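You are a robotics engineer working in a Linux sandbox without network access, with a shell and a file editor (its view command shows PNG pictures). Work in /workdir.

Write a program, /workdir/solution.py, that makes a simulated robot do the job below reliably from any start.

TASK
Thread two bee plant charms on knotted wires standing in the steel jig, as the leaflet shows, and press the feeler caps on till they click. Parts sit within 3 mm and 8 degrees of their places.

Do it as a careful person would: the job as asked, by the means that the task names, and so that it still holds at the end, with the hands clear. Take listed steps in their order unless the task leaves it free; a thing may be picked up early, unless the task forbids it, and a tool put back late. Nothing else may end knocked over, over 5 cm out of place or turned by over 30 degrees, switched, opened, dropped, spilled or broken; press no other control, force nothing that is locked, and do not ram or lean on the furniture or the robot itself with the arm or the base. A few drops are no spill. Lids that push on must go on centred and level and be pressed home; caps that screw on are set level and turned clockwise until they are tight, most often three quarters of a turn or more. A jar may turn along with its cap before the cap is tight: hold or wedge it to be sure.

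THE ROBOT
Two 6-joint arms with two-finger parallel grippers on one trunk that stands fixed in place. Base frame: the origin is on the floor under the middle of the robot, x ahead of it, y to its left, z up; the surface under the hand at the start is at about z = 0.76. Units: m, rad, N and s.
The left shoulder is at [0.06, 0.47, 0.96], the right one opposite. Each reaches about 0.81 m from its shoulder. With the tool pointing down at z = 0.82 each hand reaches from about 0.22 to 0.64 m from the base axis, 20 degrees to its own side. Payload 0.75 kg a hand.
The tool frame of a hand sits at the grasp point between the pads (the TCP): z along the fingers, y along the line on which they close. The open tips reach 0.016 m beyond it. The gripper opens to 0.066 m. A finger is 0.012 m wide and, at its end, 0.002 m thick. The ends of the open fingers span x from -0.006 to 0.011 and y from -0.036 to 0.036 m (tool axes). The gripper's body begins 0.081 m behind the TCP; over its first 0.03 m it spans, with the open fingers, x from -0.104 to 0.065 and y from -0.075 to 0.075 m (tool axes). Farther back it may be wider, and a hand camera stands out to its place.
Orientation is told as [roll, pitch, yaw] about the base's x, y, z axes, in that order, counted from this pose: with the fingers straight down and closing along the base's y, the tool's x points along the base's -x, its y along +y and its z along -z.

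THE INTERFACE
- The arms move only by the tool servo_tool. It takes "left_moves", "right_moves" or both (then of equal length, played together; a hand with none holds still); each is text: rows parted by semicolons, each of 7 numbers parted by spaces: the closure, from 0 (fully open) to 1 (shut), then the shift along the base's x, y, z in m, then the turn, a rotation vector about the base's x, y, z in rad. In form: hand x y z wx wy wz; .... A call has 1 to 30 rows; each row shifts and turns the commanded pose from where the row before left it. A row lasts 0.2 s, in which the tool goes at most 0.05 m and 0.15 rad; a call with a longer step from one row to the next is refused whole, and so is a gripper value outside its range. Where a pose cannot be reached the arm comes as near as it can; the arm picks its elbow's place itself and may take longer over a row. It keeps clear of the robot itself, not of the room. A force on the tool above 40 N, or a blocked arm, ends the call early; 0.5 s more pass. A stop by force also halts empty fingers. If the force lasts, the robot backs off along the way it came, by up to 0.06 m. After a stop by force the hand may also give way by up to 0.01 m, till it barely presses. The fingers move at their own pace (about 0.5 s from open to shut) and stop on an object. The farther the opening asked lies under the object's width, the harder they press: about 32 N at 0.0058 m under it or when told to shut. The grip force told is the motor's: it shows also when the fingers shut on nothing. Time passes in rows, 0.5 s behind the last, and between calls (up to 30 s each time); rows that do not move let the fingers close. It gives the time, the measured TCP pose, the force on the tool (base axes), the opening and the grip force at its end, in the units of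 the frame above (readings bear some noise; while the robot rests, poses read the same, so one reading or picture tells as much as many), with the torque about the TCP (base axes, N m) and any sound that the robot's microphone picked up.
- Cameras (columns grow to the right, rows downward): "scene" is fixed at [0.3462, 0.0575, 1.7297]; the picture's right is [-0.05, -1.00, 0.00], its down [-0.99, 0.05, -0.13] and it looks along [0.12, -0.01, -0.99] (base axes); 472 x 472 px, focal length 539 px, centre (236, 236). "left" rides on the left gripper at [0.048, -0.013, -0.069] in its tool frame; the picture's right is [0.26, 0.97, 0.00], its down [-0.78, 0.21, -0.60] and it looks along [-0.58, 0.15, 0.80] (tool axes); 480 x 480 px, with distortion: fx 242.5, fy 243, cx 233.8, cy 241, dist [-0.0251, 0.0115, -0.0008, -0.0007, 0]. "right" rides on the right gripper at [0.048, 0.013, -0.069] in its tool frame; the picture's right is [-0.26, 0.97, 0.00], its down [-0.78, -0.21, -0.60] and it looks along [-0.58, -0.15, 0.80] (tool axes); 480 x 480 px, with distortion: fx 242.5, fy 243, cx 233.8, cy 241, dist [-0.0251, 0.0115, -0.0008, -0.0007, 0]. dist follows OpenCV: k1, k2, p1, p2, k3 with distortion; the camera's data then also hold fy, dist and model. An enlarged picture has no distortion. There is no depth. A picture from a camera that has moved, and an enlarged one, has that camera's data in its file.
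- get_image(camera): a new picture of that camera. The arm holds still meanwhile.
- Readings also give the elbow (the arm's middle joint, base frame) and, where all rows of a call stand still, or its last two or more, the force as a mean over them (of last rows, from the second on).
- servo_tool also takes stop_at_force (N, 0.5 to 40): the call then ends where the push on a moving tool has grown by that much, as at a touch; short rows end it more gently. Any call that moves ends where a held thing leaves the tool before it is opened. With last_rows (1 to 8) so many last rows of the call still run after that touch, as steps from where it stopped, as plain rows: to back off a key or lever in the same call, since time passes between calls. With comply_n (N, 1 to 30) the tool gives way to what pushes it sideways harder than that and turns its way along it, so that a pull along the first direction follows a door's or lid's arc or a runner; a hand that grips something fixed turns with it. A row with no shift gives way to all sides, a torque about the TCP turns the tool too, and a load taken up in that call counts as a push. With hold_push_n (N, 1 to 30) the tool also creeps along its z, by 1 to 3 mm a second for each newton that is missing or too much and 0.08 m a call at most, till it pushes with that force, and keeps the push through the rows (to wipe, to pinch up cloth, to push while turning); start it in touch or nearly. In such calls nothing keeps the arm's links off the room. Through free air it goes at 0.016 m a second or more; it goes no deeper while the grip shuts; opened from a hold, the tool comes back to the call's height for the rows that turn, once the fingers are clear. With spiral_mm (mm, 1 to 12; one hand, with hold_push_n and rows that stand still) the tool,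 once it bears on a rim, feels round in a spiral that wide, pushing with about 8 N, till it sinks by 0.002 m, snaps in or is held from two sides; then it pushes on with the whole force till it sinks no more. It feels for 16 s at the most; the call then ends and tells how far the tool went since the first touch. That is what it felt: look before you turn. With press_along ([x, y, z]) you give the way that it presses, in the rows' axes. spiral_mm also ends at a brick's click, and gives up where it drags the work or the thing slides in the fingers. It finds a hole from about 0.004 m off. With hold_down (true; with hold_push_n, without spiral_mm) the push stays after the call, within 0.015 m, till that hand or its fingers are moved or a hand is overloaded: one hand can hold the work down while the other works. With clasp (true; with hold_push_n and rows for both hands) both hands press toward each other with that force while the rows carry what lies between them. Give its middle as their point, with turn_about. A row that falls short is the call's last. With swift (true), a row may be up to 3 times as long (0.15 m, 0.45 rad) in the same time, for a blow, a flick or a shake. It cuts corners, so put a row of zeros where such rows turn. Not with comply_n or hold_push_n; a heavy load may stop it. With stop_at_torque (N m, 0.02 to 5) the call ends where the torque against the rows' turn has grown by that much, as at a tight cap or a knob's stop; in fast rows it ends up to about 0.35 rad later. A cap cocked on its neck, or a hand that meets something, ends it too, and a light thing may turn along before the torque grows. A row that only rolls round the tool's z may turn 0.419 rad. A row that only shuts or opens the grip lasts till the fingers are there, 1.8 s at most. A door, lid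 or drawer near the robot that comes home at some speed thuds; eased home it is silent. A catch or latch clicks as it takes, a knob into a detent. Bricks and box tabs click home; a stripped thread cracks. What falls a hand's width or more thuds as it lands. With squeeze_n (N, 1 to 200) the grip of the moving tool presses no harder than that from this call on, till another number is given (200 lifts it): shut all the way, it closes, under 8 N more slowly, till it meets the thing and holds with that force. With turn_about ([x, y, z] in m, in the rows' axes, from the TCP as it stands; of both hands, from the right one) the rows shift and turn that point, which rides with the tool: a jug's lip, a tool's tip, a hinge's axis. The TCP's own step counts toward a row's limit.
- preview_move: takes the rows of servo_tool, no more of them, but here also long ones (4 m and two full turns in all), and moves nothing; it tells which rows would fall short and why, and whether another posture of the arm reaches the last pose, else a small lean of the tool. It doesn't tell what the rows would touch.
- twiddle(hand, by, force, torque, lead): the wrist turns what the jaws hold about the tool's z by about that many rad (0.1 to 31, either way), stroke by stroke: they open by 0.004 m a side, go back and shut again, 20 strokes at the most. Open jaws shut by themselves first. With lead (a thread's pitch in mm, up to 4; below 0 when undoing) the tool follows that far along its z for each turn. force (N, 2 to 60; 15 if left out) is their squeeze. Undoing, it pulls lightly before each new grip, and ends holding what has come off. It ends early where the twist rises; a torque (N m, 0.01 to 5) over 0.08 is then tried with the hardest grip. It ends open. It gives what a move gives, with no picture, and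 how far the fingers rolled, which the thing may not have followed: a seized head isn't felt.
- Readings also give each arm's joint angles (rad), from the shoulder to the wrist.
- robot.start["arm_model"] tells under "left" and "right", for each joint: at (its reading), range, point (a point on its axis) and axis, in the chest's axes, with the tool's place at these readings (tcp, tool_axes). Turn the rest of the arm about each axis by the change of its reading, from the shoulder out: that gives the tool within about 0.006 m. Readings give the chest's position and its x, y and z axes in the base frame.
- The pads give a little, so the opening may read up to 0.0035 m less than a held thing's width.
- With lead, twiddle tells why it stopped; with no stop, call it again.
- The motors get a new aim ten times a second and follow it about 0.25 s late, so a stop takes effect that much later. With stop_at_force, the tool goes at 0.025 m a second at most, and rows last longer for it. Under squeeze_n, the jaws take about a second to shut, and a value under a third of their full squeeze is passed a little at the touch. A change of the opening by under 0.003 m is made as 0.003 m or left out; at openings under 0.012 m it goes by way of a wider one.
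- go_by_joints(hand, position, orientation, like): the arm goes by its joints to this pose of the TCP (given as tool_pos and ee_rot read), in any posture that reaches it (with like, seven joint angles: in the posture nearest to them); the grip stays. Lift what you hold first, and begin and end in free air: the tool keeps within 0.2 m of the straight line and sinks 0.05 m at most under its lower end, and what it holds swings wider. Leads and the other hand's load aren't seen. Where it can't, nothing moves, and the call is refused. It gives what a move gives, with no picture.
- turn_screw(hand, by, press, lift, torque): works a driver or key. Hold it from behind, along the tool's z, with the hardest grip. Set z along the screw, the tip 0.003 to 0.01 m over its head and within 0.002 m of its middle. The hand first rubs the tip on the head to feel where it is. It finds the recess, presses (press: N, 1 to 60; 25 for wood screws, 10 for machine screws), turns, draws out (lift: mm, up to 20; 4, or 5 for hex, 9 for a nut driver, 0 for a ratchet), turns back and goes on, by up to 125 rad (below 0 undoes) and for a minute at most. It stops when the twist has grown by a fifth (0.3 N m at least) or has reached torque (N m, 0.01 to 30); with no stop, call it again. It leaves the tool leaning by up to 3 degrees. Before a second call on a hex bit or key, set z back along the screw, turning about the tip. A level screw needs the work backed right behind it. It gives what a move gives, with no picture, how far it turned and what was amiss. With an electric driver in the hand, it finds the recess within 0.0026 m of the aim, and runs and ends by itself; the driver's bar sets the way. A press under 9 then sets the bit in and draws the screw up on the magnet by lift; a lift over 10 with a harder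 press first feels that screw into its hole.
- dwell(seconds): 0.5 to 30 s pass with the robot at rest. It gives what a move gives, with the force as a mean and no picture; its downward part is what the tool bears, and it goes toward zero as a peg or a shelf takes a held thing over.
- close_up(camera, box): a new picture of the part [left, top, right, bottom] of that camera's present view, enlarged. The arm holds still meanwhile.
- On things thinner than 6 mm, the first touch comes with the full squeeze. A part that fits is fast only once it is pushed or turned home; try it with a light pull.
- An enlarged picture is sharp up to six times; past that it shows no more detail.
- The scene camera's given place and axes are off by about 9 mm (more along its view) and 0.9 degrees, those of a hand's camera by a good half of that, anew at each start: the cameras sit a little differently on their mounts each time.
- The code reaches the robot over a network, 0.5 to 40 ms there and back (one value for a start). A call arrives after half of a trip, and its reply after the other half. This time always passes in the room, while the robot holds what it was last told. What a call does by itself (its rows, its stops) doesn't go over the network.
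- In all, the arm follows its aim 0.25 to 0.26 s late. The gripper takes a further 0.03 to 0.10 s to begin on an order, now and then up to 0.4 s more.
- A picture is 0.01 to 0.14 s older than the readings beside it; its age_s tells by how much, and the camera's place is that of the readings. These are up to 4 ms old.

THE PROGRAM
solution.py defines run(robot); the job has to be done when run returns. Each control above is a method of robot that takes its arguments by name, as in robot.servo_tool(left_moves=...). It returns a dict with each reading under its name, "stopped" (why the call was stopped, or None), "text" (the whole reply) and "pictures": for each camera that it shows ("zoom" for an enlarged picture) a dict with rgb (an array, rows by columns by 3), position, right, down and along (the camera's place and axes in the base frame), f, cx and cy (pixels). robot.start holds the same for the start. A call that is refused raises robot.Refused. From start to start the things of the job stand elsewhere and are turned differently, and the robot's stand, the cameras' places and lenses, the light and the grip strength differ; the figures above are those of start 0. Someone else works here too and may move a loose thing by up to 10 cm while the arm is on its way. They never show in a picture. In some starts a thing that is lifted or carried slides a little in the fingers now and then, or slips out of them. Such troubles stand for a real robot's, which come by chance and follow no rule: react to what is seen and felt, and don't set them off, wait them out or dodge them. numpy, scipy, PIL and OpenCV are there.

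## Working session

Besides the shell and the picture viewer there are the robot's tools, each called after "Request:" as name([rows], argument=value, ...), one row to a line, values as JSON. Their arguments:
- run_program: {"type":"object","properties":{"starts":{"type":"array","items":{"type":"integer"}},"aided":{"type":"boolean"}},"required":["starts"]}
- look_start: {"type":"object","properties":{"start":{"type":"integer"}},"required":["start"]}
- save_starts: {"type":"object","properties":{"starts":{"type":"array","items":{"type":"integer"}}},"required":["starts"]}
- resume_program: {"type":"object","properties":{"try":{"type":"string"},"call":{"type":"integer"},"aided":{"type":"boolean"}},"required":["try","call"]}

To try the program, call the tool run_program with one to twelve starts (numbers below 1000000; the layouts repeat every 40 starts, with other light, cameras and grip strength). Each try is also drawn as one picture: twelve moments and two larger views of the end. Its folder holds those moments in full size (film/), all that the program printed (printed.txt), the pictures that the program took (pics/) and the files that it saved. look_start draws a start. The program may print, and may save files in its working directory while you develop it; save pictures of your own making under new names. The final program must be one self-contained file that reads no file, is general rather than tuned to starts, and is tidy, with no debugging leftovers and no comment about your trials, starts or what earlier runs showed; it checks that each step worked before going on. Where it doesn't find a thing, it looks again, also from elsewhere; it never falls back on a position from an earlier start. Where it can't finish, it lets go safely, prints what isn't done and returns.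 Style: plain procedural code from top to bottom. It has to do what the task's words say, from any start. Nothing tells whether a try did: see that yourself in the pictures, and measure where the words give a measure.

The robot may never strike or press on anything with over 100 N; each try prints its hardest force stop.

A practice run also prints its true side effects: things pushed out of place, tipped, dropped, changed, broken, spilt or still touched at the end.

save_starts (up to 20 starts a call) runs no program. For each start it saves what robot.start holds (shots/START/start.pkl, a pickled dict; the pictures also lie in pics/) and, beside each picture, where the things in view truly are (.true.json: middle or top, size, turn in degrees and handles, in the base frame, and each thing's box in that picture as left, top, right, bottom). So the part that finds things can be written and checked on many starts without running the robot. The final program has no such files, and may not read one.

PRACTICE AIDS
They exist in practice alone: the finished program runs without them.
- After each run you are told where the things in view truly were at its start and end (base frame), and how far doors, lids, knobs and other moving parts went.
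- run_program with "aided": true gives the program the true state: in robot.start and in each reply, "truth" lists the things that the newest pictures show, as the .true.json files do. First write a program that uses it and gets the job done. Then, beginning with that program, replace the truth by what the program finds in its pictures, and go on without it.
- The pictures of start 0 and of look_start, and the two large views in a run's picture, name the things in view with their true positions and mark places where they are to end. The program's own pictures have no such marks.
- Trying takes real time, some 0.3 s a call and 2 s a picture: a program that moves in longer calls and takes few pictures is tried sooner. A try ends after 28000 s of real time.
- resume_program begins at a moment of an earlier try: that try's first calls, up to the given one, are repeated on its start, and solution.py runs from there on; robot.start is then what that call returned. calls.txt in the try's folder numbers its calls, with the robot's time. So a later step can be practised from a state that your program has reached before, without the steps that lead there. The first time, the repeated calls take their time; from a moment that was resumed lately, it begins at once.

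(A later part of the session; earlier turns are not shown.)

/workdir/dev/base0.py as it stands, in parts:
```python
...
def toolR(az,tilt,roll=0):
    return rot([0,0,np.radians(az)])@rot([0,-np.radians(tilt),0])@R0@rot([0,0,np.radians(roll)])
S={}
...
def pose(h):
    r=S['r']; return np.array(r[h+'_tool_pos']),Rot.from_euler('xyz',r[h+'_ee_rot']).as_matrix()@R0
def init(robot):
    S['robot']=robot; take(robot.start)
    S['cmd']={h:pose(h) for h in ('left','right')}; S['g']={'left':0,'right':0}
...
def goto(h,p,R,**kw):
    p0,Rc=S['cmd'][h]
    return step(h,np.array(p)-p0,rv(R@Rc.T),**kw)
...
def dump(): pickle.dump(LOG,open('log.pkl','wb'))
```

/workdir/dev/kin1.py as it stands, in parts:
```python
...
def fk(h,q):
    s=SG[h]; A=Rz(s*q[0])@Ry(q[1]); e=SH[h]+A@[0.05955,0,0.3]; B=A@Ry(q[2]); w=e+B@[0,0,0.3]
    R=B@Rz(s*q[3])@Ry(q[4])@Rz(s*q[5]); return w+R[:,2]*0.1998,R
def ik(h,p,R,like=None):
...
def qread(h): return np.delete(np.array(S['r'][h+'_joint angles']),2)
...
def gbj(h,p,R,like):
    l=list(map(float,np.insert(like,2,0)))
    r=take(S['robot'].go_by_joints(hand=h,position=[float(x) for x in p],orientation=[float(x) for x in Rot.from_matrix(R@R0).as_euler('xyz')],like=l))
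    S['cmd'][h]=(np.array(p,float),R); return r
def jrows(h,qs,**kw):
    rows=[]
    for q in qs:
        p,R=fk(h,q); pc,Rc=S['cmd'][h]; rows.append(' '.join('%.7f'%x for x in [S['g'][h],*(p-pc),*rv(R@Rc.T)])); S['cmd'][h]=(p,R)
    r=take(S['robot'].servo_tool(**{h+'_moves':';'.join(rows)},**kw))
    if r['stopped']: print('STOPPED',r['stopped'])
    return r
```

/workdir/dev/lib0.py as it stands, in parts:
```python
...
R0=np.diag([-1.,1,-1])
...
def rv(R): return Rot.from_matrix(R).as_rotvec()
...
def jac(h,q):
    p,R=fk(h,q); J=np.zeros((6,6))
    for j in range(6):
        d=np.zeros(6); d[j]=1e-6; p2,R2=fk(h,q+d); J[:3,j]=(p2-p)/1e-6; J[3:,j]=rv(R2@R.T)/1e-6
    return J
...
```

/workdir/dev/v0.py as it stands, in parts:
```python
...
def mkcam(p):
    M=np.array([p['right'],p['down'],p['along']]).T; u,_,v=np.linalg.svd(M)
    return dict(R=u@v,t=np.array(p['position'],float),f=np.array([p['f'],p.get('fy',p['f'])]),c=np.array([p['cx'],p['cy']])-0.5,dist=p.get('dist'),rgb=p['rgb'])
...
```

View /workdir/dev/m.png

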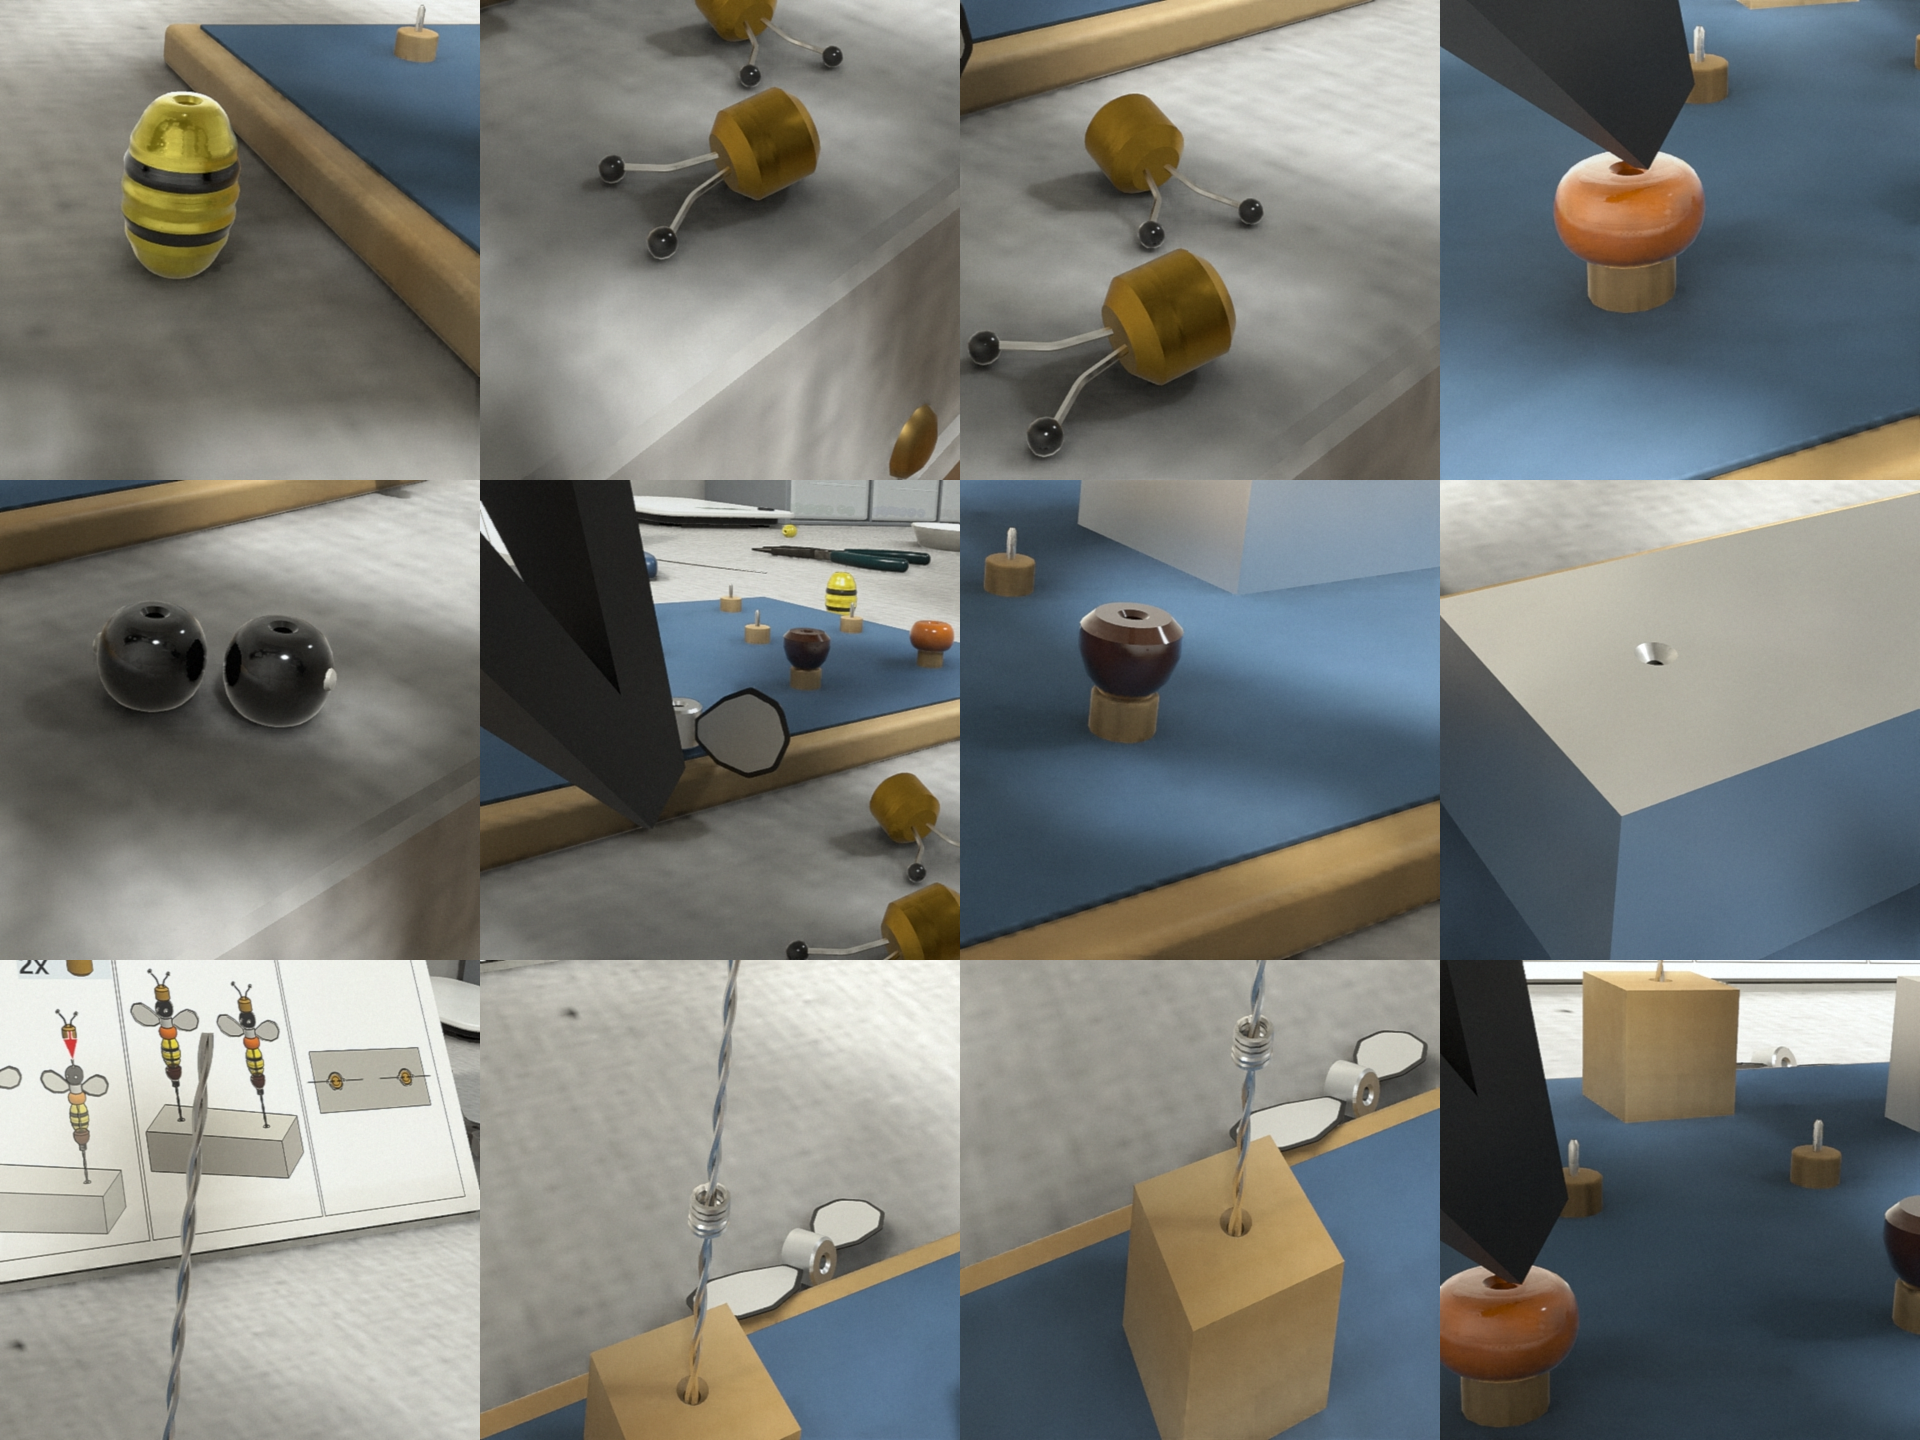

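View /workdir/runs/006_start0/closed.png

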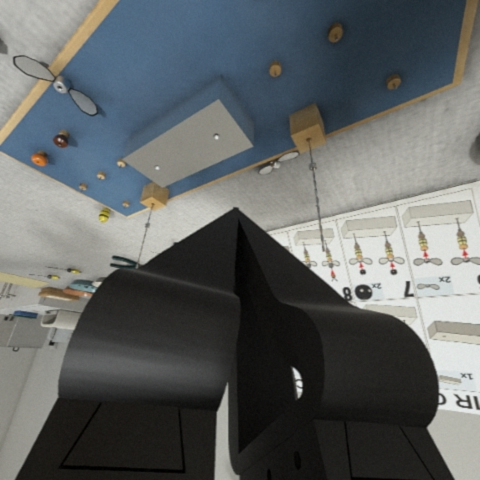

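```bash
cd /workdir; cat > dev/b1.py <<'E'
import json,glob,numpy as np
ab={'striped body bead':'B','eyelet with wings':'W','eyed head bead':'H','feeler cap':'C'}
for s in range(20):
    T={}
    for f in glob.glob(f'shots/{s}/pics/*.true.json'):
        for t in json.load(open(f))['things']: T[(t['name'],tuple(t['centre']))]=t
    yb=[t['centre'][1] for t in T.values() if t['name']=='pin board'][0]
    o=[]
    for k in ab:
        for t in T.values():
            if t['name']==k:
                c=t['centre']; d=np.hypot(c[0]-.06,.47-abs(c[1]))
                o.append('%s(%d,%d,%d t%d d%d)'%(ab[k],c[0]*1e3-495,(c[1]-yb)*1e3,c[2]*1e3-760,t['tilt'],d*100))
    print(s,yb,' '.join(o))
E
python dev/b1.py
python - <<'E'
from PIL import Image
W=Image.new('RGB',(480*4,480*3))
import pickle
for k,s in enumerate([1,4,6,7,8,9,10,11,12,13,14,15]):
    d=pickle.load(open(f'/workdir/shots/{s}/start.pkl','rb'))
    W.paste(Image.fromarray(d['pictures']['scene']['rgb']),(480*(k%4),480*(k//4)))
W.save('/workdir/dev/m.png')
E
```

```text
0 0.05 B(58,-220,11 t0 d57) B(-2,224,11 t0 d47) W(-74,-51,18 t3 d59) W(95,49,6 t108 d64) H(-140,31,6 t0 d48) H(-128,41,6 t0 d48) C(-146,-35,4 t105 d53) C(-123,-69,4 t105 d54)
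1 -0.05 B(-140,138,11 t0 d48) B(21,221,11 t0 d54) W(-95,212,9 t0 d45) W(-116,-102,9 t0 d45) H(-144,15,6 t0 d52) H(-20,167,16 t0 d54) C(-101,-34,4 t105 d51) C(93,135,6 t87 d65)
2 -0.05 B(94,-130,11 t0 d60) B(-110,184,11 t0 d46) W(-132,-20,9 t0 d50) W(-97,-13,4 t111 d52) H(-145,29,6 t0 d53) H(-103,76,6 t0 d55) C(-117,-119,4 t105 d43) C(-123,125,4 t105 d50)
3 -0.05 B(-101,115,7 t85 d52) B(-10,-186,21 t0 d48) W(-132,119,9 t0 d50) W(-108,-59,4 t90 d48) H(17,-138,16 t0 d53) H(-140,48,6 t99 d55) C(-5,100,14 t105 d60) C(36,-189,14 t107 d52)
4 0.05 B(-75,222,7 t95 d41) B(8,-255,11 t0 d51) W(-99,-3,4 t90 d54) W(-64,-225,9 t0 d47) H(-131,-55,6 t0 d55) H(103,31,6 t180 d66) C(-79,-71,14 t113 d57) C(-136,104,4 t105 d43)
5 -0.05 B(-20,-122,21 t0 d51) B(76,124,21 t0 d64) W(68,28,19 t0 d67) W(-56,-216,9 t0 d43) H(-92,236,6 t0 d44) H(26,-163,16 t0 d52) C(31,212,4 t105 d55) C(-149,25,4 t105 d52)
6 -0.05 B(-111,-185,11 t0 d40) B(-84,-138,20 t0 d45) W(96,134,4 t90 d65) W(-95,25,5 t111 d56) H(-55,-48,16 t0 d53) H(-131,-2,6 t0 d51) C(74,235,4 t105 d58) C(76,-48,14 t105 d63)
7 0.05 B(-111,116,11 t0 d44) B(65,32,21 t0 d63) W(-128,206,9 t0 d37) W(96,-159,6 t101 d64) H(-137,-28,6 t81 d53) H(-105,51,6 t0 d49) C(-91,-86,7 t83 d55) C(-137,12,4 t105 d50)
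8 -0.05 B(98,64,7 t85 d70) B(-16,-145,21 t0 d50) W(-79,231,9 t0 d45) W(-69,10,19 t1 d56) H(-115,160,6 t0 d48) H(-148,-82,6 t0 d44) C(-141,111,4 t105 d50) C(-119,-39,4 t105 d49)
9 0.05 B(-139,6,11 t0 d50) B(69,-212,11 t0 d59) W(0,192,14 t90 d49) W(66,168,14 t90 d56) H(68,-14,16 t0 d66) H(-33,-246,6 t0 d48) C(-130,-126,4 t105 d49) C(95,-154,7 t80 d64)
10 -0.05 B(68,60,21 t0 d68) B(75,-18,21 t0 d64) W(-109,154,4 t90 d49) W(-115,10,4 t116 d53) H(35,243,6 t0 d54) H(31,-156,16 t0 d53) C(-96,73,6 t87 d56) C(-133,-180,4 t105 d38)
11 0.05 B(39,190,21 t0 d52) B(96,136,7 t93 d60) W(-76,90,19 t0 d48) W(76,-23,18 t2 d67) H(125,-209,6 t0 d64) H(25,-227,6 t0 d54) C(-90,-65,7 t79 d57) C(-77,-238,4 t105 d45)
12 -0.05 B(66,144,21 t0 d62) B(20,170,21 t0 d57) W(77,26,18 t18 d67) W(-9,-230,4 t116 d46) H(-74,11,16 t0 d56) H(-120,-57,6 t0 d47) C(-94,207,4 t105 d46) C(-70,-238,4 t105 d40)
13 -0.05 B(-40,257,11 t0 d47) B(62,-213,7 t85 d53) W(-92,58,14 t19 d57) W(-146,-1,9 t0 d50) H(-116,-90,6 t0 d45) H(69,2,16 t0 d65) C(-114,234,4 t105 d42) C(68,-63,14 t105 d61)
14 -0.05 B(71,68,21 t0 d67) B(-109,-92,11 t0 d46) W(-97,225,9 t0 d44) W(-113,-52,9 t0 d48) H(-63,184,16 t0 d50) H(-43,-228,6 t0 d43) C(94,-141,6 t86 d59) C(33,-228,4 t105 d50)
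15 -0.05 B(-144,-91,11 t0 d43) B(-129,-18,11 t0 d50) W(-71,0,18 t20 d55) W(-133,-203,9 t0 d37) H(-103,70,6 t0 d55) H(-100,-113,6 t0 d45) C(-66,206,7 t83 d48) C(79,-19,14 t112 d65)
16 -0.05 B(-111,192,11 t0 d46) B(-112,150,11 t0 d49) W(-126,-40,9 t0 d48) W(96,-37,5 t110 d65) H(-146,-163,6 t0 d38) H(-45,10,16 t0 d58) C(79,219,4 t105 d59) C(-114,105,4 t105 d52)
17 0.0 B(66,249,11 t0 d54) B(108,-132,7 t95 d63) W(-48,210,7 t102 d46) W(-94,-214,4 t90 d42) H(-150,41,6 t0 d51) H(-114,-155,6 t0 d44) C(-95,13,4 t105 d56) C(-102,-93,4 t105 d50)
18 -0.05 B(84,-128,20 t0 d59) B(108,-188,7 t95 d59) W(-141,-23,9 t0 d49) W(-17,-236,9 t0 d45) H(-62,24,16 t0 d57) H(-124,-198,6 t0 d38) C(-14,139,14 t105 d56) C(91,125,7 t83 d65)
19 0.05 B(96,104,7 t109 d61) B(35,-229,11 t0 d55) W(56,196,17 t14 d53) W(-94,1,6 t106 d53) H(2,213,6 t0 d48) H(-50,66,16 t0 d52) C(60,-132,14 t105 d62) C(-78,-189,14 t110 d48)
```

View /workdir/dev/m.png

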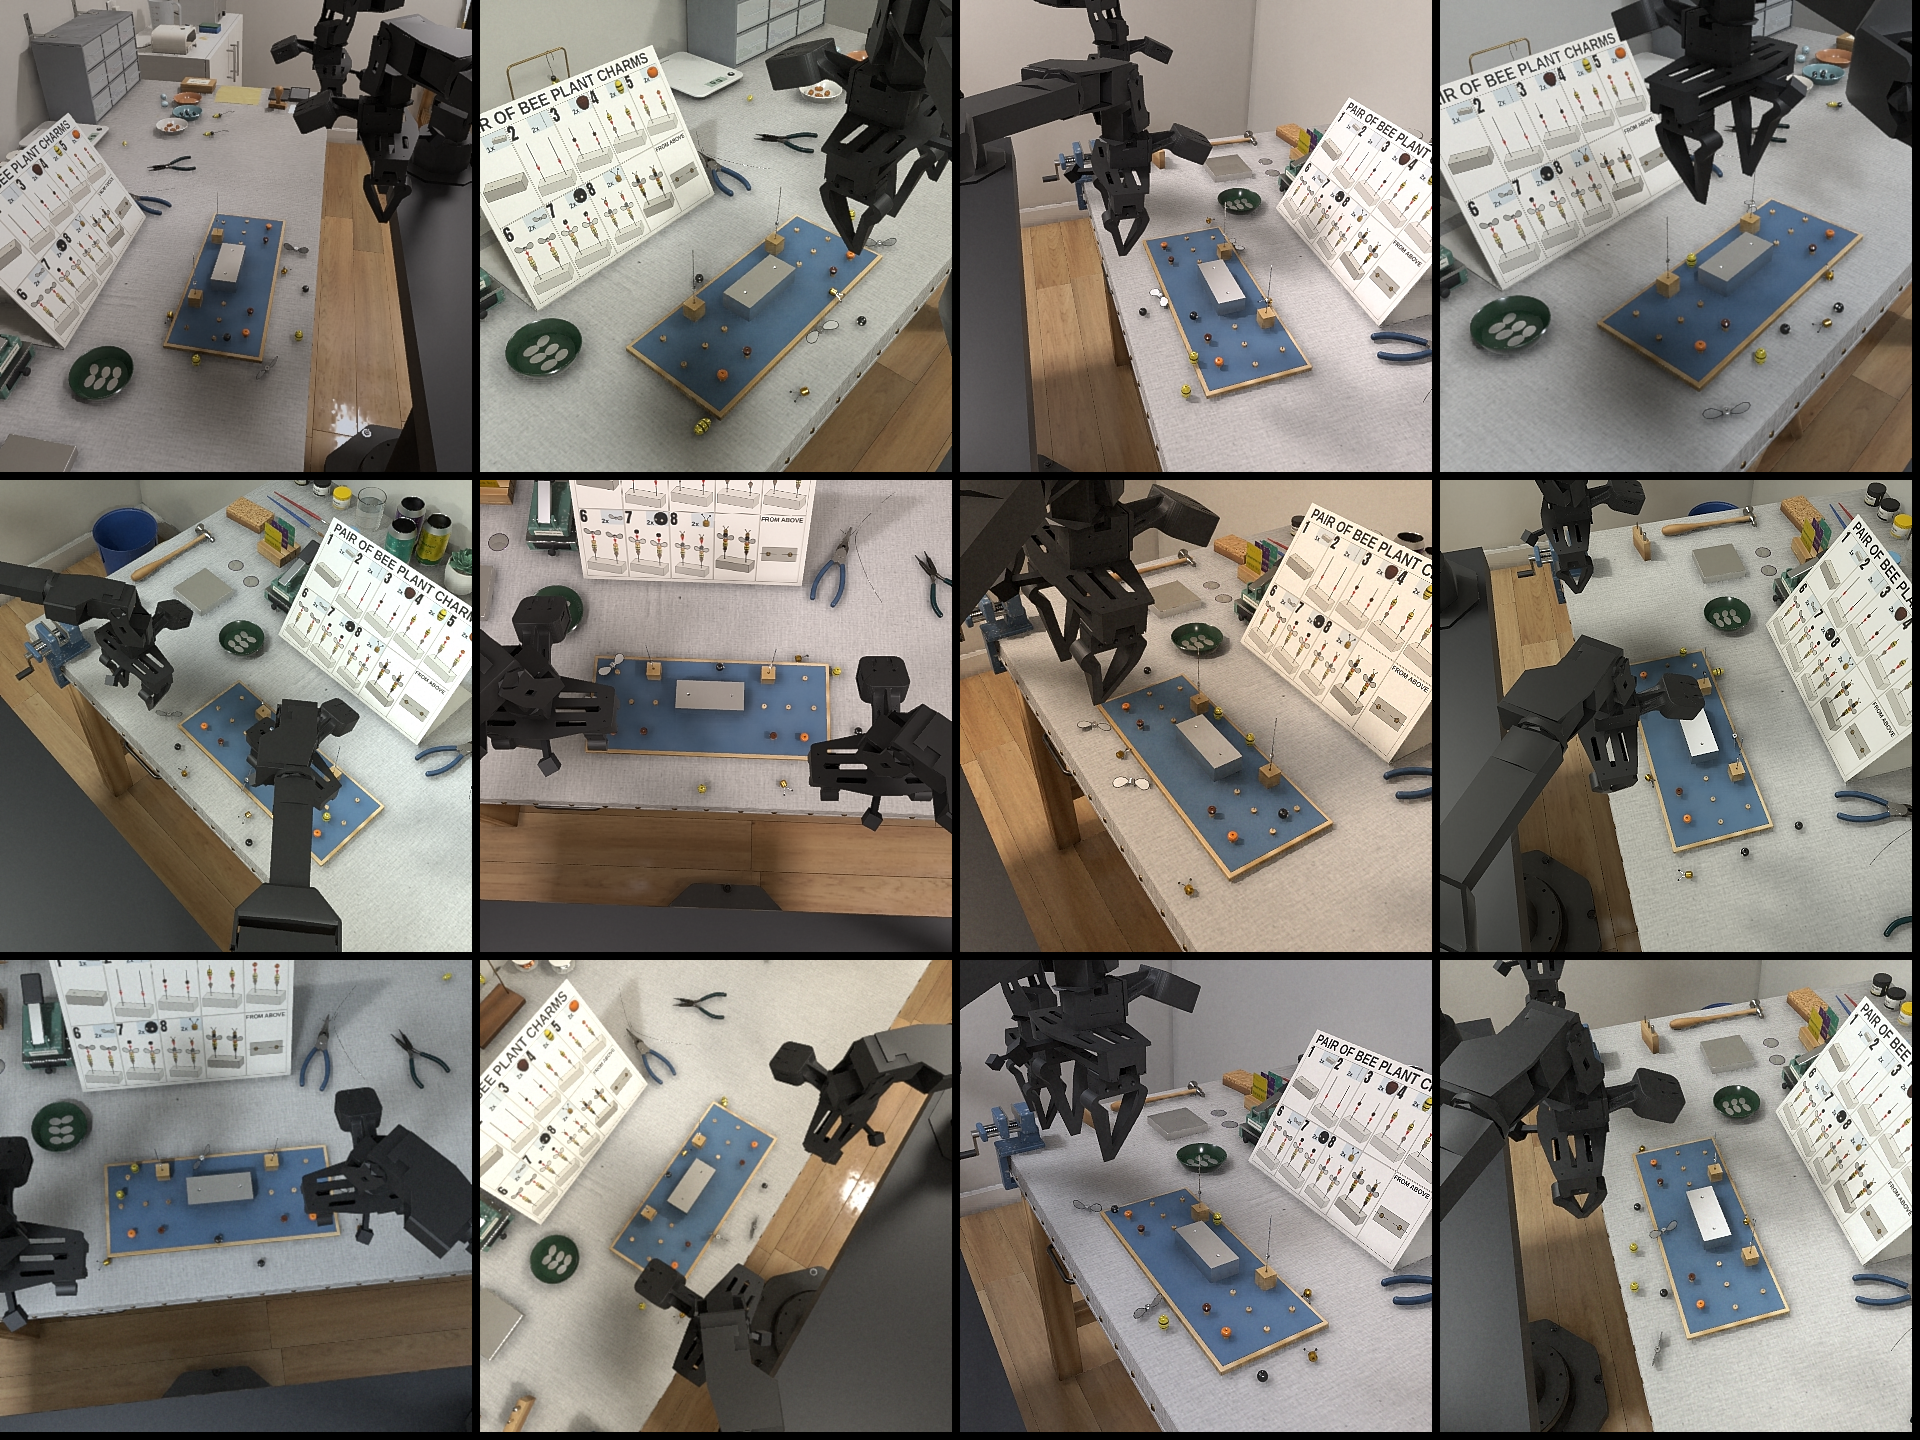

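```bash
cd /workdir/dev; cat e4.py | head -40; cat e7.py; cat a8.py | head -60; python - <<'E'
import pickle
L=pickle.load(open('/workdir/runs/007_start0/log.pkl','rb'))
n,c,b,p,r=L[3]
print(n,c,{k:v for k,v in p.items() if k!='rgb'}); print({k:v for k,v in r.items()})
E
```

```text
def camR(h):
    s=1 if h=='left' else -1
    M=np.array([[0.26*s,0.97,0],[-0.78,0.21*s,-0.6],[-0.58,0.15*s,0.8]]).T
    u,_,v=np.linalg.svd(M); return u@v,np.array([0.048,-0.013*s,-0.069])
def run(robot):
    init(robot)
    rng=np.random.default_rng(1)
    yb=0.05 if abs(robot.start['left_tool_pos'][0]-0.2983)<1e-3 else -0.05
    for h in ('left','right'):
        s=1 if h=='left' else -1
        o='right' if h=='left' else 'left'
        goto(o,[0.3,-0.33*s,1.05],toolR(0,0))
        Rc,tc=camR(h)
        qp=qread(h); n=0
        while n<30:
            p=np.array([rng.uniform(0.3,0.6),yb+s*rng.uniform(-0.08,0.25),rng.uniform(0.93,1.02)])
            R=toolR(-s*rng.uniform(-10,110),rng.uniform(-5,45),rng.uniform(-40,40))
            q=ik(h,p,R,qp)
            if q is None or (q<LO+.1).any() or (q>HI-.1).any() or abs(q[3])>1.5 or q[4]<0.2 or q[2]<0.5: continue
            c=p+R@tc
            if c[2]<0.93: continue
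            X=(np.array([[0.495+a,yb+b,0.77] for a in (-.07,0,.07) for b in (-.18,-.09,0,.09,.18)])-c)@(R@Rc)
            u=X[:,:2]/X[:,2:]*242+240
            if ((X[:,2]>0)&(u[:,0]>0)&(u[:,0]<480)&(u[:,1]>0)&(u[:,1]<200)).sum()<9: continue
            for t in np.linspace(0,1,4)[1:]:
                pp,RR=fk(h,qp+(q-qp)*t); pp[2]=max(pp[2],0.94 if t<1 else 0); goto(h,pp,RR,still=2*(t==1))
            qp=q; pic(h,'%s%d'%(h,n)); LOG[-1][4]['cmd']=S['cmd'][h]; n+=1
        goto(h,[0.3,0.33*s,1.05],toolR(0,0))
    if yb>0:
        for i,x in enumerate(range(112,350,60)):
            for j,y in enumerate((158,205)):
                pic('scene','sc%d%d'%(i,j),[x,y,x+79,y+79])
    dump()
def run(robot):
    init(robot)
    D=[]; h='left'
    p,R=np.array([0.47,0.13,0.96]),toolR(-42,30); q0=ik(h,p,R,qread(h)); gbj(h,p,R,q0)
    def rec(tag,q): D.append((tag,q,qread(h),pose(h),S['r']['clock']))
    e=np.eye(6)
    for tag,amp,n,still in (('w12',0.012,1,1),('w12n5',0.012,5,1),('w6',0.006,1,1),('w12s0',0.012,1,0)):
        for i in range(8):
            for a,b in ((0,1),(1,0)):
                qs=[q0+e[0]*amp*(a+(b-a)*(k+1)/n) for k in range(n)]; jrows(h,qs+[qs[-1]]*still); rec(tag+'+-'[a],qs[-1])
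    for i in range(12):
        jrows(h,[q0+e[0]*0.012,q0+e[0]*0.012,q0,q0]); rec('there_back',q0)
    for i in range(12):
        jrows(h,[q0,q0]); rec('zero',q0)
    for i in range(16):
        q=q0+e[0]*0.00002*(i%2); jrows(h,[q,q]); rec('tiny',q)
    for i in range(30):
        q=q0+e[4]*0.001*i; jrows(h,[q,q]); rec('p5',q)
    pickle.dump(D,open('D.pkl','wb'))
from v0 import *
from scipy.optimize import least_squares
L=[l for l in pickle.load(open('../runs/007_start0/log.pkl','rb')) if l[1]=='scene']
cams=[mkcam(l[3]) for l in L]; yb=0.05
full=mkcam(pickle.load(open('../shots/0/start.pkl','rb'))['pictures']['scene'])
f=fit(full,yb); R,t=f['R'],f['t']; print(t-full['t'],np.degrees(rv(R@full['R'].T)))
keys=['mx','my','jx','jw']; G=dict(G0)
for reach in (10,3):
    obs=[]
    P,T,N,K=edges(G,yb)
    for c in cams:
        rgb=c['rgb'].astype(np.float32); F=cv2.GaussianBlur(rgb[...,2]-rgb[...,0],(0,0),0.7)
        valid=np.ones(F.shape); valid[:3]=0;valid[-3:]=0;valid[:,:3]=0;valid[:,-3:]=0
        u=project(c,P,R,t); tt=project(c,P+T*1e-4,R,t)-u; tt/=np.linalg.norm(tt,axis=1,keepdims=True)
        n=np.stack([-tt[:,1],tt[:,0]],1); n*=np.sign(((project(c,P+N*1e-4,R,t)-u)*n).sum(1))[:,None]
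        d,w=search(F,u,n,reach,valid); m=w>np.where(K==0,35,14)
        obs.append((c,m,u+d[:,None]*n,n))
    def res(x):
        g=dict(G0)
        for i,k in enumerate(keys): g[k]+=x[6+i]
        P=edges(g,yb)[0]
        return np.concatenate([((project(c,P[m],rot(x[:3])@R,t+x[3:6])-tg[m])*n[m]).sum(1) for c,m,tg,n in obs])
    o=least_squares(res,np.zeros(6+len(keys)),loss='soft_l1',f_scale=0.3,x_scale=1e-3)
    R=rot(o.x[:3])@R;t=t+o.x[3:6]
    for i,k in enumerate(keys): G[k]=G0[k]+o.x[6+i]
    print({k:round(G[k]*1e3,2) for k in keys},np.median(abs(o.fun)),t-full['t'])
def back(c,u,z):
    d=R@np.r_[(np.array(u)-c['c'])/c['f'],1]; return t+d*(z-t[2])/d[2]
for nm,ci,u,z in (('hole',2,(231,316),.798),('hole',4,(110,301),.798),('peg',0,(178,212),.775),('peg',0,(139,384),.775),('peg',0,(279,375),.775),('peg',0,(412,366),.775),('peg',4,(291,328),.775),('peg',4,(423,319),.775),('peg',6,(203,310),.775),('peg',6,(143,146),.775),
   ('blk',0,(341,152),.794),('blk',0,(415,146),.794),('blk',0,(344,223),.794),('blk',0,(419,218),.794),('blkhole',0,(379,185),.794),('rim',0,(41,127),.768),('rim',6,(270,45),.768)):
    print(nm,((back(cams[ci],u,z)-[0.495,yb,0])*1e3).round(1))
left3 left {'position': array([0.4511, 0.1467, 1.0017]), 'right': array([ 0.081 ,  0.9936, -0.0786]), 'down': array([ 0.7626, -0.0111,  0.6467]), 'along': array([ 0.6418, -0.1124, -0.7587]), 'f': 242.5, 'cx': 233.8, 'cy': 241.0, 'fy': 243.0, 'dist': array([-0.0251,  0.0115, -0.0008, -0.0007,  0.    ]), 'model': 'radial', 'age_s': 0.126}
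{'stopped': None, 'text': "clock: 16.7\nleft_tool_pos: [0.5039, 0.1366, 0.9353]\nleft_ee_rot: [-0.06, -0.084, -0.335]\nleft_force: [-5.4, 2.9, -0.7]\nleft_mean force: [-4.32, 3.21, -0.98]\nleft_torque: [-0.08, -0.07, 0.01]\nleft_opening: 0.066\nleft_finger_force: 0.0\nleft_joint angles: [0.632, 0.688, 0.0, 0.949, 0.033, 1.407, 0.29]\nleft_elbow: [0.251, 0.3301, 1.1539]\nright_tool_pos: [0.3, -0.3283, 1.0517]\nright_ee_rot: [0.005, 0.003, 0.002]\nright_force: [1.3, 1.4, 0.2]\nright_mean force: [1.29, 1.01, -0.23]\nright_torque: [0.03, -0.04, -0.03]\nright_opening: 0.066\nright_finger_force: 0.0\nright_joint angles: [0.529, -0.264, 0.0, 1.881, 0.005, 1.527, 0.527]\nright_elbow: [0.042, -0.4811, 1.2652]\nleft joints allow a turn about the tool's z of: [3.316, -2.618]\nchest position: [0.0, -0.0001, 0.96]\nchest axes: [[1.0, 0.0, 0.0], [0.0, 1.0, 0.0], [0.0, 0.0, 1.0]]", 'clock': 16.7, 'left_tool_pos': [0.5039, 0.1366, 0.9353], 'left_ee_rot': [-0.06, -0.084, -0.335], 'left_force': [-5.4, 2.9, -0.7], 'left_mean force': [-4.32, 3.21, -0.98], 'left_torque': [-0.08, -0.07, 0.01], 'left_opening': 0.066, 'left_finger_force': 0.0, 'left_joint angles': [0.632, 0.688, 0.0, 0.949, 0.033, 1.407, 0.29], 'left_elbow': [0.251, 0.3301, 1.1539], 'right_tool_pos': [0.3, -0.3283, 1.0517], 'right_ee_rot': [0.005, 0.003, 0.002], 'right_force': [1.3, 1.4, 0.2], 'right_mean force': [1.29, 1.01, -0.23], 'right_torque': [0.03, -0.04, -0.03], 'right_opening': 0.066, 'right_finger_force': 0.0, 'right_joint angles': [0.529, -0.264, 0.0, 1.881, 0.005, 1.527, 0.527], 'right_elbow': [0.042, -0.4811, 1.2652], "left joints allow a turn about the tool's z of": [3.316, -2.618], 'chest position': [0.0, -0.0001, 0.96], 'chest axes': [[1.0, 0.0, 0.0], [0.0, 1.0, 0.0], [0.0, 0.0, 1.0]], 'cmd': (array([0.50688905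, 0.13511762, 0.93693754]), array([[-0.94141599,  0.33092591,  0.06499209],
       [ 0.32618816,  0.94242319, -0.07375514],
       [-0.08565754, -0.04823462, -0.99515637]]))}
```

```bash
cd /workdir/dev; cat > b2.py <<'E'
from v0 import *
from scipy.optimize import least_squares
for st in (0,2,3):
  L=pickle.load(open(f'/workdir/runs/007_start{st}/log.pkl','rb'))
  for h in ('left','right'):
    D=[l for l in L if l[1]==h]
    Q=np.array([np.delete(l[4][h+'_joint angles'],2) for l in D])
    C=[mkcam(l[3]) for l in D]
    P=np.array([l[4][h+'_tool_pos'] for l in D]); RR=[Rot.from_euler('xyz',l[4][h+'_ee_rot']).as_matrix()@R0 for l in D]
    M=np.array([R.T@(c['t']-p) for c,p,R in zip(C,P,RR)]); MR=Rot.from_matrix([R.T@c['R'] for c,R in zip(C,RR)])
    m=M.mean(0); mr=MR.mean()
    F=[fk(h,q) for q in Q]
    M2=np.array([R.T@(c['t']-p) for c,(p,R) in zip(C,F)]); MR2=Rot.from_matrix([R.T@c['R'] for c,(p,R) in zip(C,F)])
    print(st,h,'cam vs tool',(M.std(0)*1e3).round(2),((MR*mr.inv()).as_rotvec().std(0)*1e3).round(2),'cam vs fk',(M2.std(0)*1e3).round(2),((MR2*MR2.mean().inv()).as_rotvec().std(0)*1e3).round(2))
    dq=np.array([ik(h,c['t']-c['R']@mr.as_matrix().T@m,c['R']@mr.as_matrix().T,q)-q for c,q in zip(C,Q)])
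    print('   ik(cam)-q',(dq.mean(0)*1e3).round(2),(dq.std(0)*1e3).round(2),'mount',(m*1e3).round(2),mr.as_rotvec().round(4))
    dq=np.array([ik(h,p,R,q)-q for p,R,q in zip(P,RR,Q)])
    print('   ik(tool)-q',(dq.mean(0)*1e3).round(2),(dq.std(0)*1e3).round(2), 'tool-fk',((P-np.array([f[0] for f in F])).mean(0)*1e3).round(2),((P-np.array([f[0] for f in F])).std(0)*1e3).round(2))
E
python b2.py; python - <<'E'
import pickle
for s in range(0,20,3):
    d=pickle.load(open(f'/workdir/shots/{s}/start.pkl','rb'))
    print(s,d['chest position'],d['chest axes'],[ (round(d['pictures'][c]['f'],1)) for c in ('left','right','scene')], d['pictures']['left']['dist'])
print(d['arm_model']['left'])
E
```

```text
0 left cam vs tool [0.41 0.21 0.24] [0.75 0.66 0.62] cam vs fk [0.41 0.31 0.36] [0.67 1.04 0.9 ]
   ik(cam)-q [-0.59 -0.02  0.31  0.55 -0.59  0.07] [0.88 1.02 1.26 0.84 0.94 1.03] mount [ 47.44 -11.95 -70.1 ] [-0.5442 -0.4189  1.2638]
   ik(tool)-q [-0.02 -0.27  0.61  0.36 -0.53  0.64] [0.64 1.09 1.48 1.21 1.59 1.65] tool-fk [-0.03 -0.02  0.01] [0.18 0.3  0.36]
0 right cam vs tool [0.24 0.61 0.21] [0.67 0.65 0.56] cam vs fk [0.31 0.66 0.28] [0.82 0.75 0.87]
   ik(cam)-q [-0.12 -1.72  3.13 -0.61 -1.67  1.17] [0.92 0.95 1.78 1.17 0.91 1.17] mount [ 48.49  12.47 -69.47] [-0.4477 -0.5821  1.7587]
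   ik(tool)-q [-0.05 -0.25  0.39 -0.35 -0.42  1.07] [0.74 0.72 1.2  1.5  1.3  1.48] tool-fk [ 0.05 -0.06  0.05] [0.28 0.28 0.24]
2 left cam vs tool [0.31 0.3  0.21] [0.76 0.64 0.56] cam vs fk [0.37 0.42 0.33] [0.84 0.85 1.07]
   ik(cam)-q [-0.6  -0.59  1.11  0.39 -1.14 -0.04] [0.75 1.22 2.28 0.87 1.23 1.02] mount [ 47.76 -12.17 -70.11] [-0.5438 -0.4185  1.2642]
   ik(tool)-q [-0.17 -0.29  0.68  0.36 -1.02  0.32] [0.74 0.9  1.81 1.39 1.66 1.6 ] tool-fk [ 0.08 -0.02  0.04] [0.36 0.27 0.38]
2 right cam vs tool [0.33 0.41 0.24] [0.65 0.66 0.59] cam vs fk [0.33 0.49 0.36] [0.83 0.61 0.71]
   ik(cam)-q [-0.54 -0.88  1.7   0.22 -0.75 -0.13] [0.88 1.05 1.11 1.   1.07 0.99] mount [ 48.25  12.29 -69.38] [-0.4479 -0.5826  1.7592]
   ik(tool)-q [ 0.19 -0.11  0.31 -0.04 -0.26  0.8 ] [0.79 0.82 1.   1.21 1.41 1.54] tool-fk [-0.07  0.08  0.04] [0.25 0.3  0.37]
3 left cam vs tool [0.31 0.35 0.24] [0.89 0.87 0.84] cam vs fk [0.49 0.4  0.35] [0.92 1.12 1.08]
   ik(cam)-q [ 0.52 -0.19  0.01  0.57 -0.7   1.08] [0.64 1.09 1.85 0.76 0.8  0.72] mount [ 47.3  -13.23 -69.85] [-0.5436 -0.4202  1.2637]
   ik(tool)-q [ 0.16 -0.22  0.27  0.04 -0.54  0.9 ] [0.61 1.   1.48 1.06 1.38 1.09] tool-fk [-0.04 -0.07  0.09] [0.28 0.26 0.4 ]
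3 right cam vs tool [0.32 0.41 0.17] [0.96 1.11 0.7 ] cam vs fk [0.4  0.44 0.27] [1.01 1.21 0.74]
   ik(cam)-q [ 0.75  0.92 -1.52 -1.25  0.84  2.41] [0.86 1.12 1.99 1.89 1.41 1.85] mount [ 47.5   13.   -68.94] [-0.4464 -0.5827  1.7591]
   ik(tool)-q [-0.09 -0.14  0.32  0.19 -0.26  0.69] [0.64 0.8  1.29 1.64 1.59 1.63] tool-fk [ 0.03 -0.01  0.03] [0.24 0.27 0.38]
0 [0.0, -0.0001, 0.96] [[1.0, -0.0002, 0.0], [0.0002, 1.0, 0.0], [0.0, 0.0, 1.0]] [242.5, 242.5, 538.6] [-0.0251  0.0115 -0.0008 -0.0007  0.    ]
3 [0.0001, -0.0, 0.9599] [[1.0, 0.0, 0.0], [0.0, 1.0, 0.0], [0.0, 0.0, 1.0]] [242.5, 242.5, 540.4] [-0.0251  0.0115 -0.0008 -0.0007  0.    ]
6 [-0.0, -0.0, 0.9599] [[1.0, 0.0, 0.0], [0.0, 1.0, 0.0], [0.0, 0.0, 1.0]] [242.5, 242.5, 495.2] [-0.0251  0.0115 -0.0008 -0.0007  0.    ]
9 [-0.0001, -0.0, 0.96] [[1.0, 0.0, 0.0], [0.0, 1.0, 0.0], [0.0, 0.0, 1.0]] [242.5, 242.5, 581.6] [-0.0251  0.0115 -0.0008 -0.0007  0.    ]
12 [0.0001, 0.0001, 0.9601] [[1.0, 0.0, 0.0], [0.0, 1.0, 0.0], [0.0, 0.0, 1.0]] [242.5, 242.5, 565.4] [-0.0251  0.0115 -0.0008 -0.0007  0.    ]
15 [0.0, -0.0001, 0.9602] [[1.0, -0.0002, 0.0], [0.0002, 1.0, 0.0], [0.0, 0.0, 1.0]] [242.5, 242.5, 528.9] [-0.0251  0.0115 -0.0008 -0.0007  0.    ]
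18 [-0.0, 0.0, 0.96] [[1.0, -0.0002, 0.0], [0.0002, 1.0, 0.0], [0.0, 0.0, 1.0]] [242.5, 242.5, 556.9] [-0.0251  0.0115 -0.0008 -0.0007  0.    ]
{'at': [0.89884, 0.244, 0.0, 1.3186, -0.00052, 1.59471, 0.89448], 'range': [[-3.05433, 3.05433], [-1.81514, 1.22173], [0.0, 0.0], [0.03491, 3.10669], [-3.05433, 3.05433], [-1.8326, 2.19911], [-3.05433, 3.05433]], 'point': [[0.06, 0.47, -0.048], [0.06, 0.47, 0.0], [0.06, 0.47, 0.0], [0.1411, 0.368, 0.2767], [0.2656, 0.2115, 0.2784], [0.3279, 0.1333, 0.2792], [0.3269, 0.1346, 0.1744]], 'axis': [[0.0, 0.0, -1.0], [0.7826, 0.6225, 0.0], [0.0, 0.0, 0.0], [0.7826, 0.6225, 0.0], [-0.6225, 0.7826, -0.0082], [0.7826, 0.6225, 0.0005], [0.0094, -0.0127, 0.9999]], 'slides': [False, False, False, False, False, False, False], 'tcp': [0.3261, 0.1358, 0.0794], 'tool_axes': [[-1.0, 0.0034, 0.0087], [0.0035, 0.9999, 0.0126], [-0.0086, 0.0127, -0.9999]]}
```

```bash
cd /workdir/dev; cat > b3.py <<'E'
from lib0 import *
import glob
f=sorted(glob.glob('../runs/010*/D.pkl'))[0]
D=pickle.load(open(f,'rb')); h='left'
def qbest(h,q,p,R):
    p0,R1=fk(h,q); J=jac(h,q); W=np.r_[[1/0.12e-3]*3,[1/0.8e-3]*3]
    A=np.vstack([J*W[:,None],np.eye(6)/0.53e-3]); b=np.r_[np.r_[p-p0,rv(R@R1.T)]*W,np.zeros(6)]
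    return q+np.linalg.lstsq(A,b,rcond=None)[0]
q0=D[1][1]
for tag,qc,q,(p,R),t in D:
    if tag in('p5',) or tag.startswith('w6'): print(tag,((qc-q0)*1e3).round(1),((qbest(h,q,p,R)-q0)*1e3).round(1),t)
E
python b3.py
```

```text
w6+ [6. 0. 0. 0. 0. 0.] [ 4.4 12.7  7.5 -2.7 -1.5  5.5] 45.1
w6- [0. 0. 0. 0. 0. 0.] [ 0.8 12.9  8.  -0.4 -1.4 -3.3] 46.0
w6+ [6. 0. 0. 0. 0. 0.] [ 1.9 12.2  8.5 -0.7 -1.6  1.6] 46.9
w6- [0. 0. 0. 0. 0. 0.] [ 1.8 12.9  8.2 -1.  -1.3 -0.6] 47.8
w6+ [6. 0. 0. 0. 0. 0.] [ 2.7 12.2  8.5 -2.5 -1.4  3.6] 48.8
w6- [0. 0. 0. 0. 0. 0.] [ 1.4 12.9  8.2 -0.5 -1.3 -1.5] 49.7
w6+ [6. 0. 0. 0. 0. 0.] [ 2.6 12.2  8.6 -2.4 -1.3  3.6] 50.6
w6- [0. 0. 0. 0. 0. 0.] [ 2.8 12.   8.8 -0.8 -1.4 -0.6] 51.5
w6+ [6. 0. 0. 0. 0. 0.] [ 3.6 11.6  9.9 -2.1 -1.7  3.7] 52.4
w6- [0. 0. 0. 0. 0. 0.] [ 2.6 11.8  9.9 -0.5 -1.8 -1.2] 53.4
w6+ [6. 0. 0. 0. 0. 0.] [ 3.6 11.7  9.9 -2.1 -2.   3.7] 54.3
w6- [0. 0. 0. 0. 0. 0.] [ 2.5 11.8 10.  -0.7 -1.8 -1.4] 55.2
w6+ [6. 0. 0. 0. 0. 0.] [ 3.2 11.7 10.1 -2.2 -1.9  3.7] 56.1
w6- [0. 0. 0. 0. 0. 0.] [ 1.8 11.8 10.1 -0.5 -1.7 -1.6] 57.0
w6+ [6. 0. 0. 0. 0. 0.] [ 2.8 11.7 10.2 -0.9 -1.7  3.3] 58.0
w6- [0. 0. 0. 0. 0. 0.] [ 1.7 11.8 10.2 -0.5 -1.9 -1.7] 58.9
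p5 [0. 0. 0. 0. 0. 0.] [ 0.3 14.7  4.7  0.4  2.4 -3.1] 112.9
p5 [0. 0. 0. 0. 1. 0.] [ 0.4 14.6  4.9  0.4  2.5 -3.1] 113.8
p5 [0. 0. 0. 0. 2. 0.] [ 0.2 14.7  5.   0.4  2.5 -3.1] 114.8
p5 [0. 0. 0. 0. 3. 0.] [ 0.2 14.6  5.7  0.4  2.4 -3.1] 115.7
p5 [0. 0. 0. 0. 4. 0.] [ 0.3 15.   5.8  0.4  2.3 -3.1] 116.6
p5 [0. 0. 0. 0. 5. 0.] [ 0.  15.1  6.  -0.6  2.5 -3.5] 117.5
p5 [0. 0. 0. 0. 6. 0.] [-0.1 15.   6.  -0.6  2.6 -3.5] 118.4
p5 [0. 0. 0. 0. 7. 0.] [ 0.1 15.   6.3 -2.8  2.6 -1.6] 119.4
p5 [0. 0. 0. 0. 8. 0.] [-0.  14.2  7.4 -2.9  2.5 -1.6] 120.3
p5 [0. 0. 0. 0. 9. 0.] [-0.  14.2  7.8 -2.2 12.4 -3.1] 121.2
p5 [ 0.  0.  0.  0. 10.  0.] [ 0.  14.   7.8 -2.1 12.7 -2.9] 122.1
p5 [ 0.  0.  0.  0. 11.  0.] [-0.  14.5  6.8 -2.2 13.  -3.1] 123.0
p5 [ 0.  0.  0.  0. 12.  0.] [-0.  14.4  6.2 -2.2 14.4 -3.1] 124.0
p5 [ 0.  0.  0.  0. 13.  0.] [-0.3 14.5  6.2 -0.8 14.4 -3.5] 124.9
p5 [ 0.  0.  0.  0. 14.  0.] [-0.3 14.6  6.8 -0.9 13.2 -3.5] 125.8
p5 [ 0.  0.  0.  0. 15.  0.] [-0.4 14.   7.8 -0.9 12.7 -3.5] 126.7
p5 [ 0.  0.  0.  0. 16.  0.] [-0.4 14.2  7.8 -0.9 12.7 -3.5] 127.6
p5 [ 0.  0.  0.  0. 17.  0.] [-0.3 14.1  7.9 -0.9 12.7 -3.5] 128.6
p5 [ 0.  0.  0.  0. 18.  0.] [-0.4 13.6  8.5 -0.9 12.7 -3.5] 129.5
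p5 [ 0.  0.  0.  0. 19.  0.] [-0.2 14.1  7.  -0.5 25.3 -3.3] 130.4
p5 [ 0.  0.  0.  0. 20.  0.] [-0.2 14.1  6.7 -0.5 25.2 -3.3] 131.3
p5 [ 0.  0.  0.  0. 21.  0.] [-0.  14.2  6.6 -0.5 25.1 -3.3] 132.2
p5 [ 0.  0.  0.  0. 22.  0.] [-0.1 14.2  6.5 -0.5 25.1 -3.3] 133.2
p5 [ 0.  0.  0.  0. 23.  0.] [-0.1 14.1  6.5 -0.5 25.1 -3.3] 134.1
p5 [ 0.  0.  0.  0. 24.  0.] [-0.1 14.1  6.5 -0.5 25.1 -3.3] 135.0
p5 [ 0.  0.  0.  0. 25.  0.] [-0.1 14.5  5.8 -0.5 25.3 -3.3] 135.9
p5 [ 0.  0.  0.  0. 26.  0.] [-0.1 14.5  5.8 -0.5 25.3 -3.3] 136.8
p5 [ 0.  0.  0.  0. 27.  0.] [-0.  14.4  5.8 -0.6 24.9 -3.5] 137.8
p5 [ 0.  0.  0.  0. 28.  0.] [-0.1 15.   5.3 -3.9 24.5 -3. ] 138.7
p5 [ 0.  0.  0.  0. 29.  0.] [-0.2 14.8  5.9 -3.9 24.2 -3.1] 139.6
```

```bash
cd /workdir; cat > dev/e8.py <<'E'
def run(robot):
    init(robot)
    D=[]; h='left'
    p,R=np.array([0.505,0.06,0.92]),toolR(0,45); q0=ik(h,p,R,qread(h)); 
    goto('right',[0.3,-0.33,1.05],toolR(0,0))
    gbj(h,p+[0,0,0.05],R,q0); gbj(h,p,R,q0)
    def rec(tag,q): D.append((tag,q,qread(h),pose(h),S['r']['clock']))
    def G(q,tag):
        try: gbj(h,*fk(h,q),q)
        except robot.Refused as e: print('refused',tag,e)
        rec(tag,q)
    e=np.eye(6)
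    G(q0,'g0')
    for i in range(6):
        G(q0+e[0]*0.006,'gw6'); G(q0,'gw6')
    for i in range(24): G(q0+e[4]*0.001*i,'gp5')
    G(q0,'g0')
    for i in range(20): G(q0+e[0]*0.0005*i,'gw')
    G(q0,'g0')
    for i in range(20): G(q0+e[1]*0.002*i,'gs')
    G(q0,'g0')
    for ax in range(3):
        G(q0,'g0')
        for i in range(25):
            q=ik(h,p+e[ax,:3]*0.0003*i*(1 if ax<2 else -1),R,q0); jrows(h,[q,q]); rec('s%d'%ax,q)
    G(q0,'g0')
    for i in range(24):
        q=q0+e[4]*0.001*i; jrows(h,[q,q]); rec('sp5',q)
    pickle.dump((q0,D),open('D.pkl','wb'))
E
cat dev/base0.py dev/kin1.py dev/e8.py > solution.py
```

```text
(no output)
```

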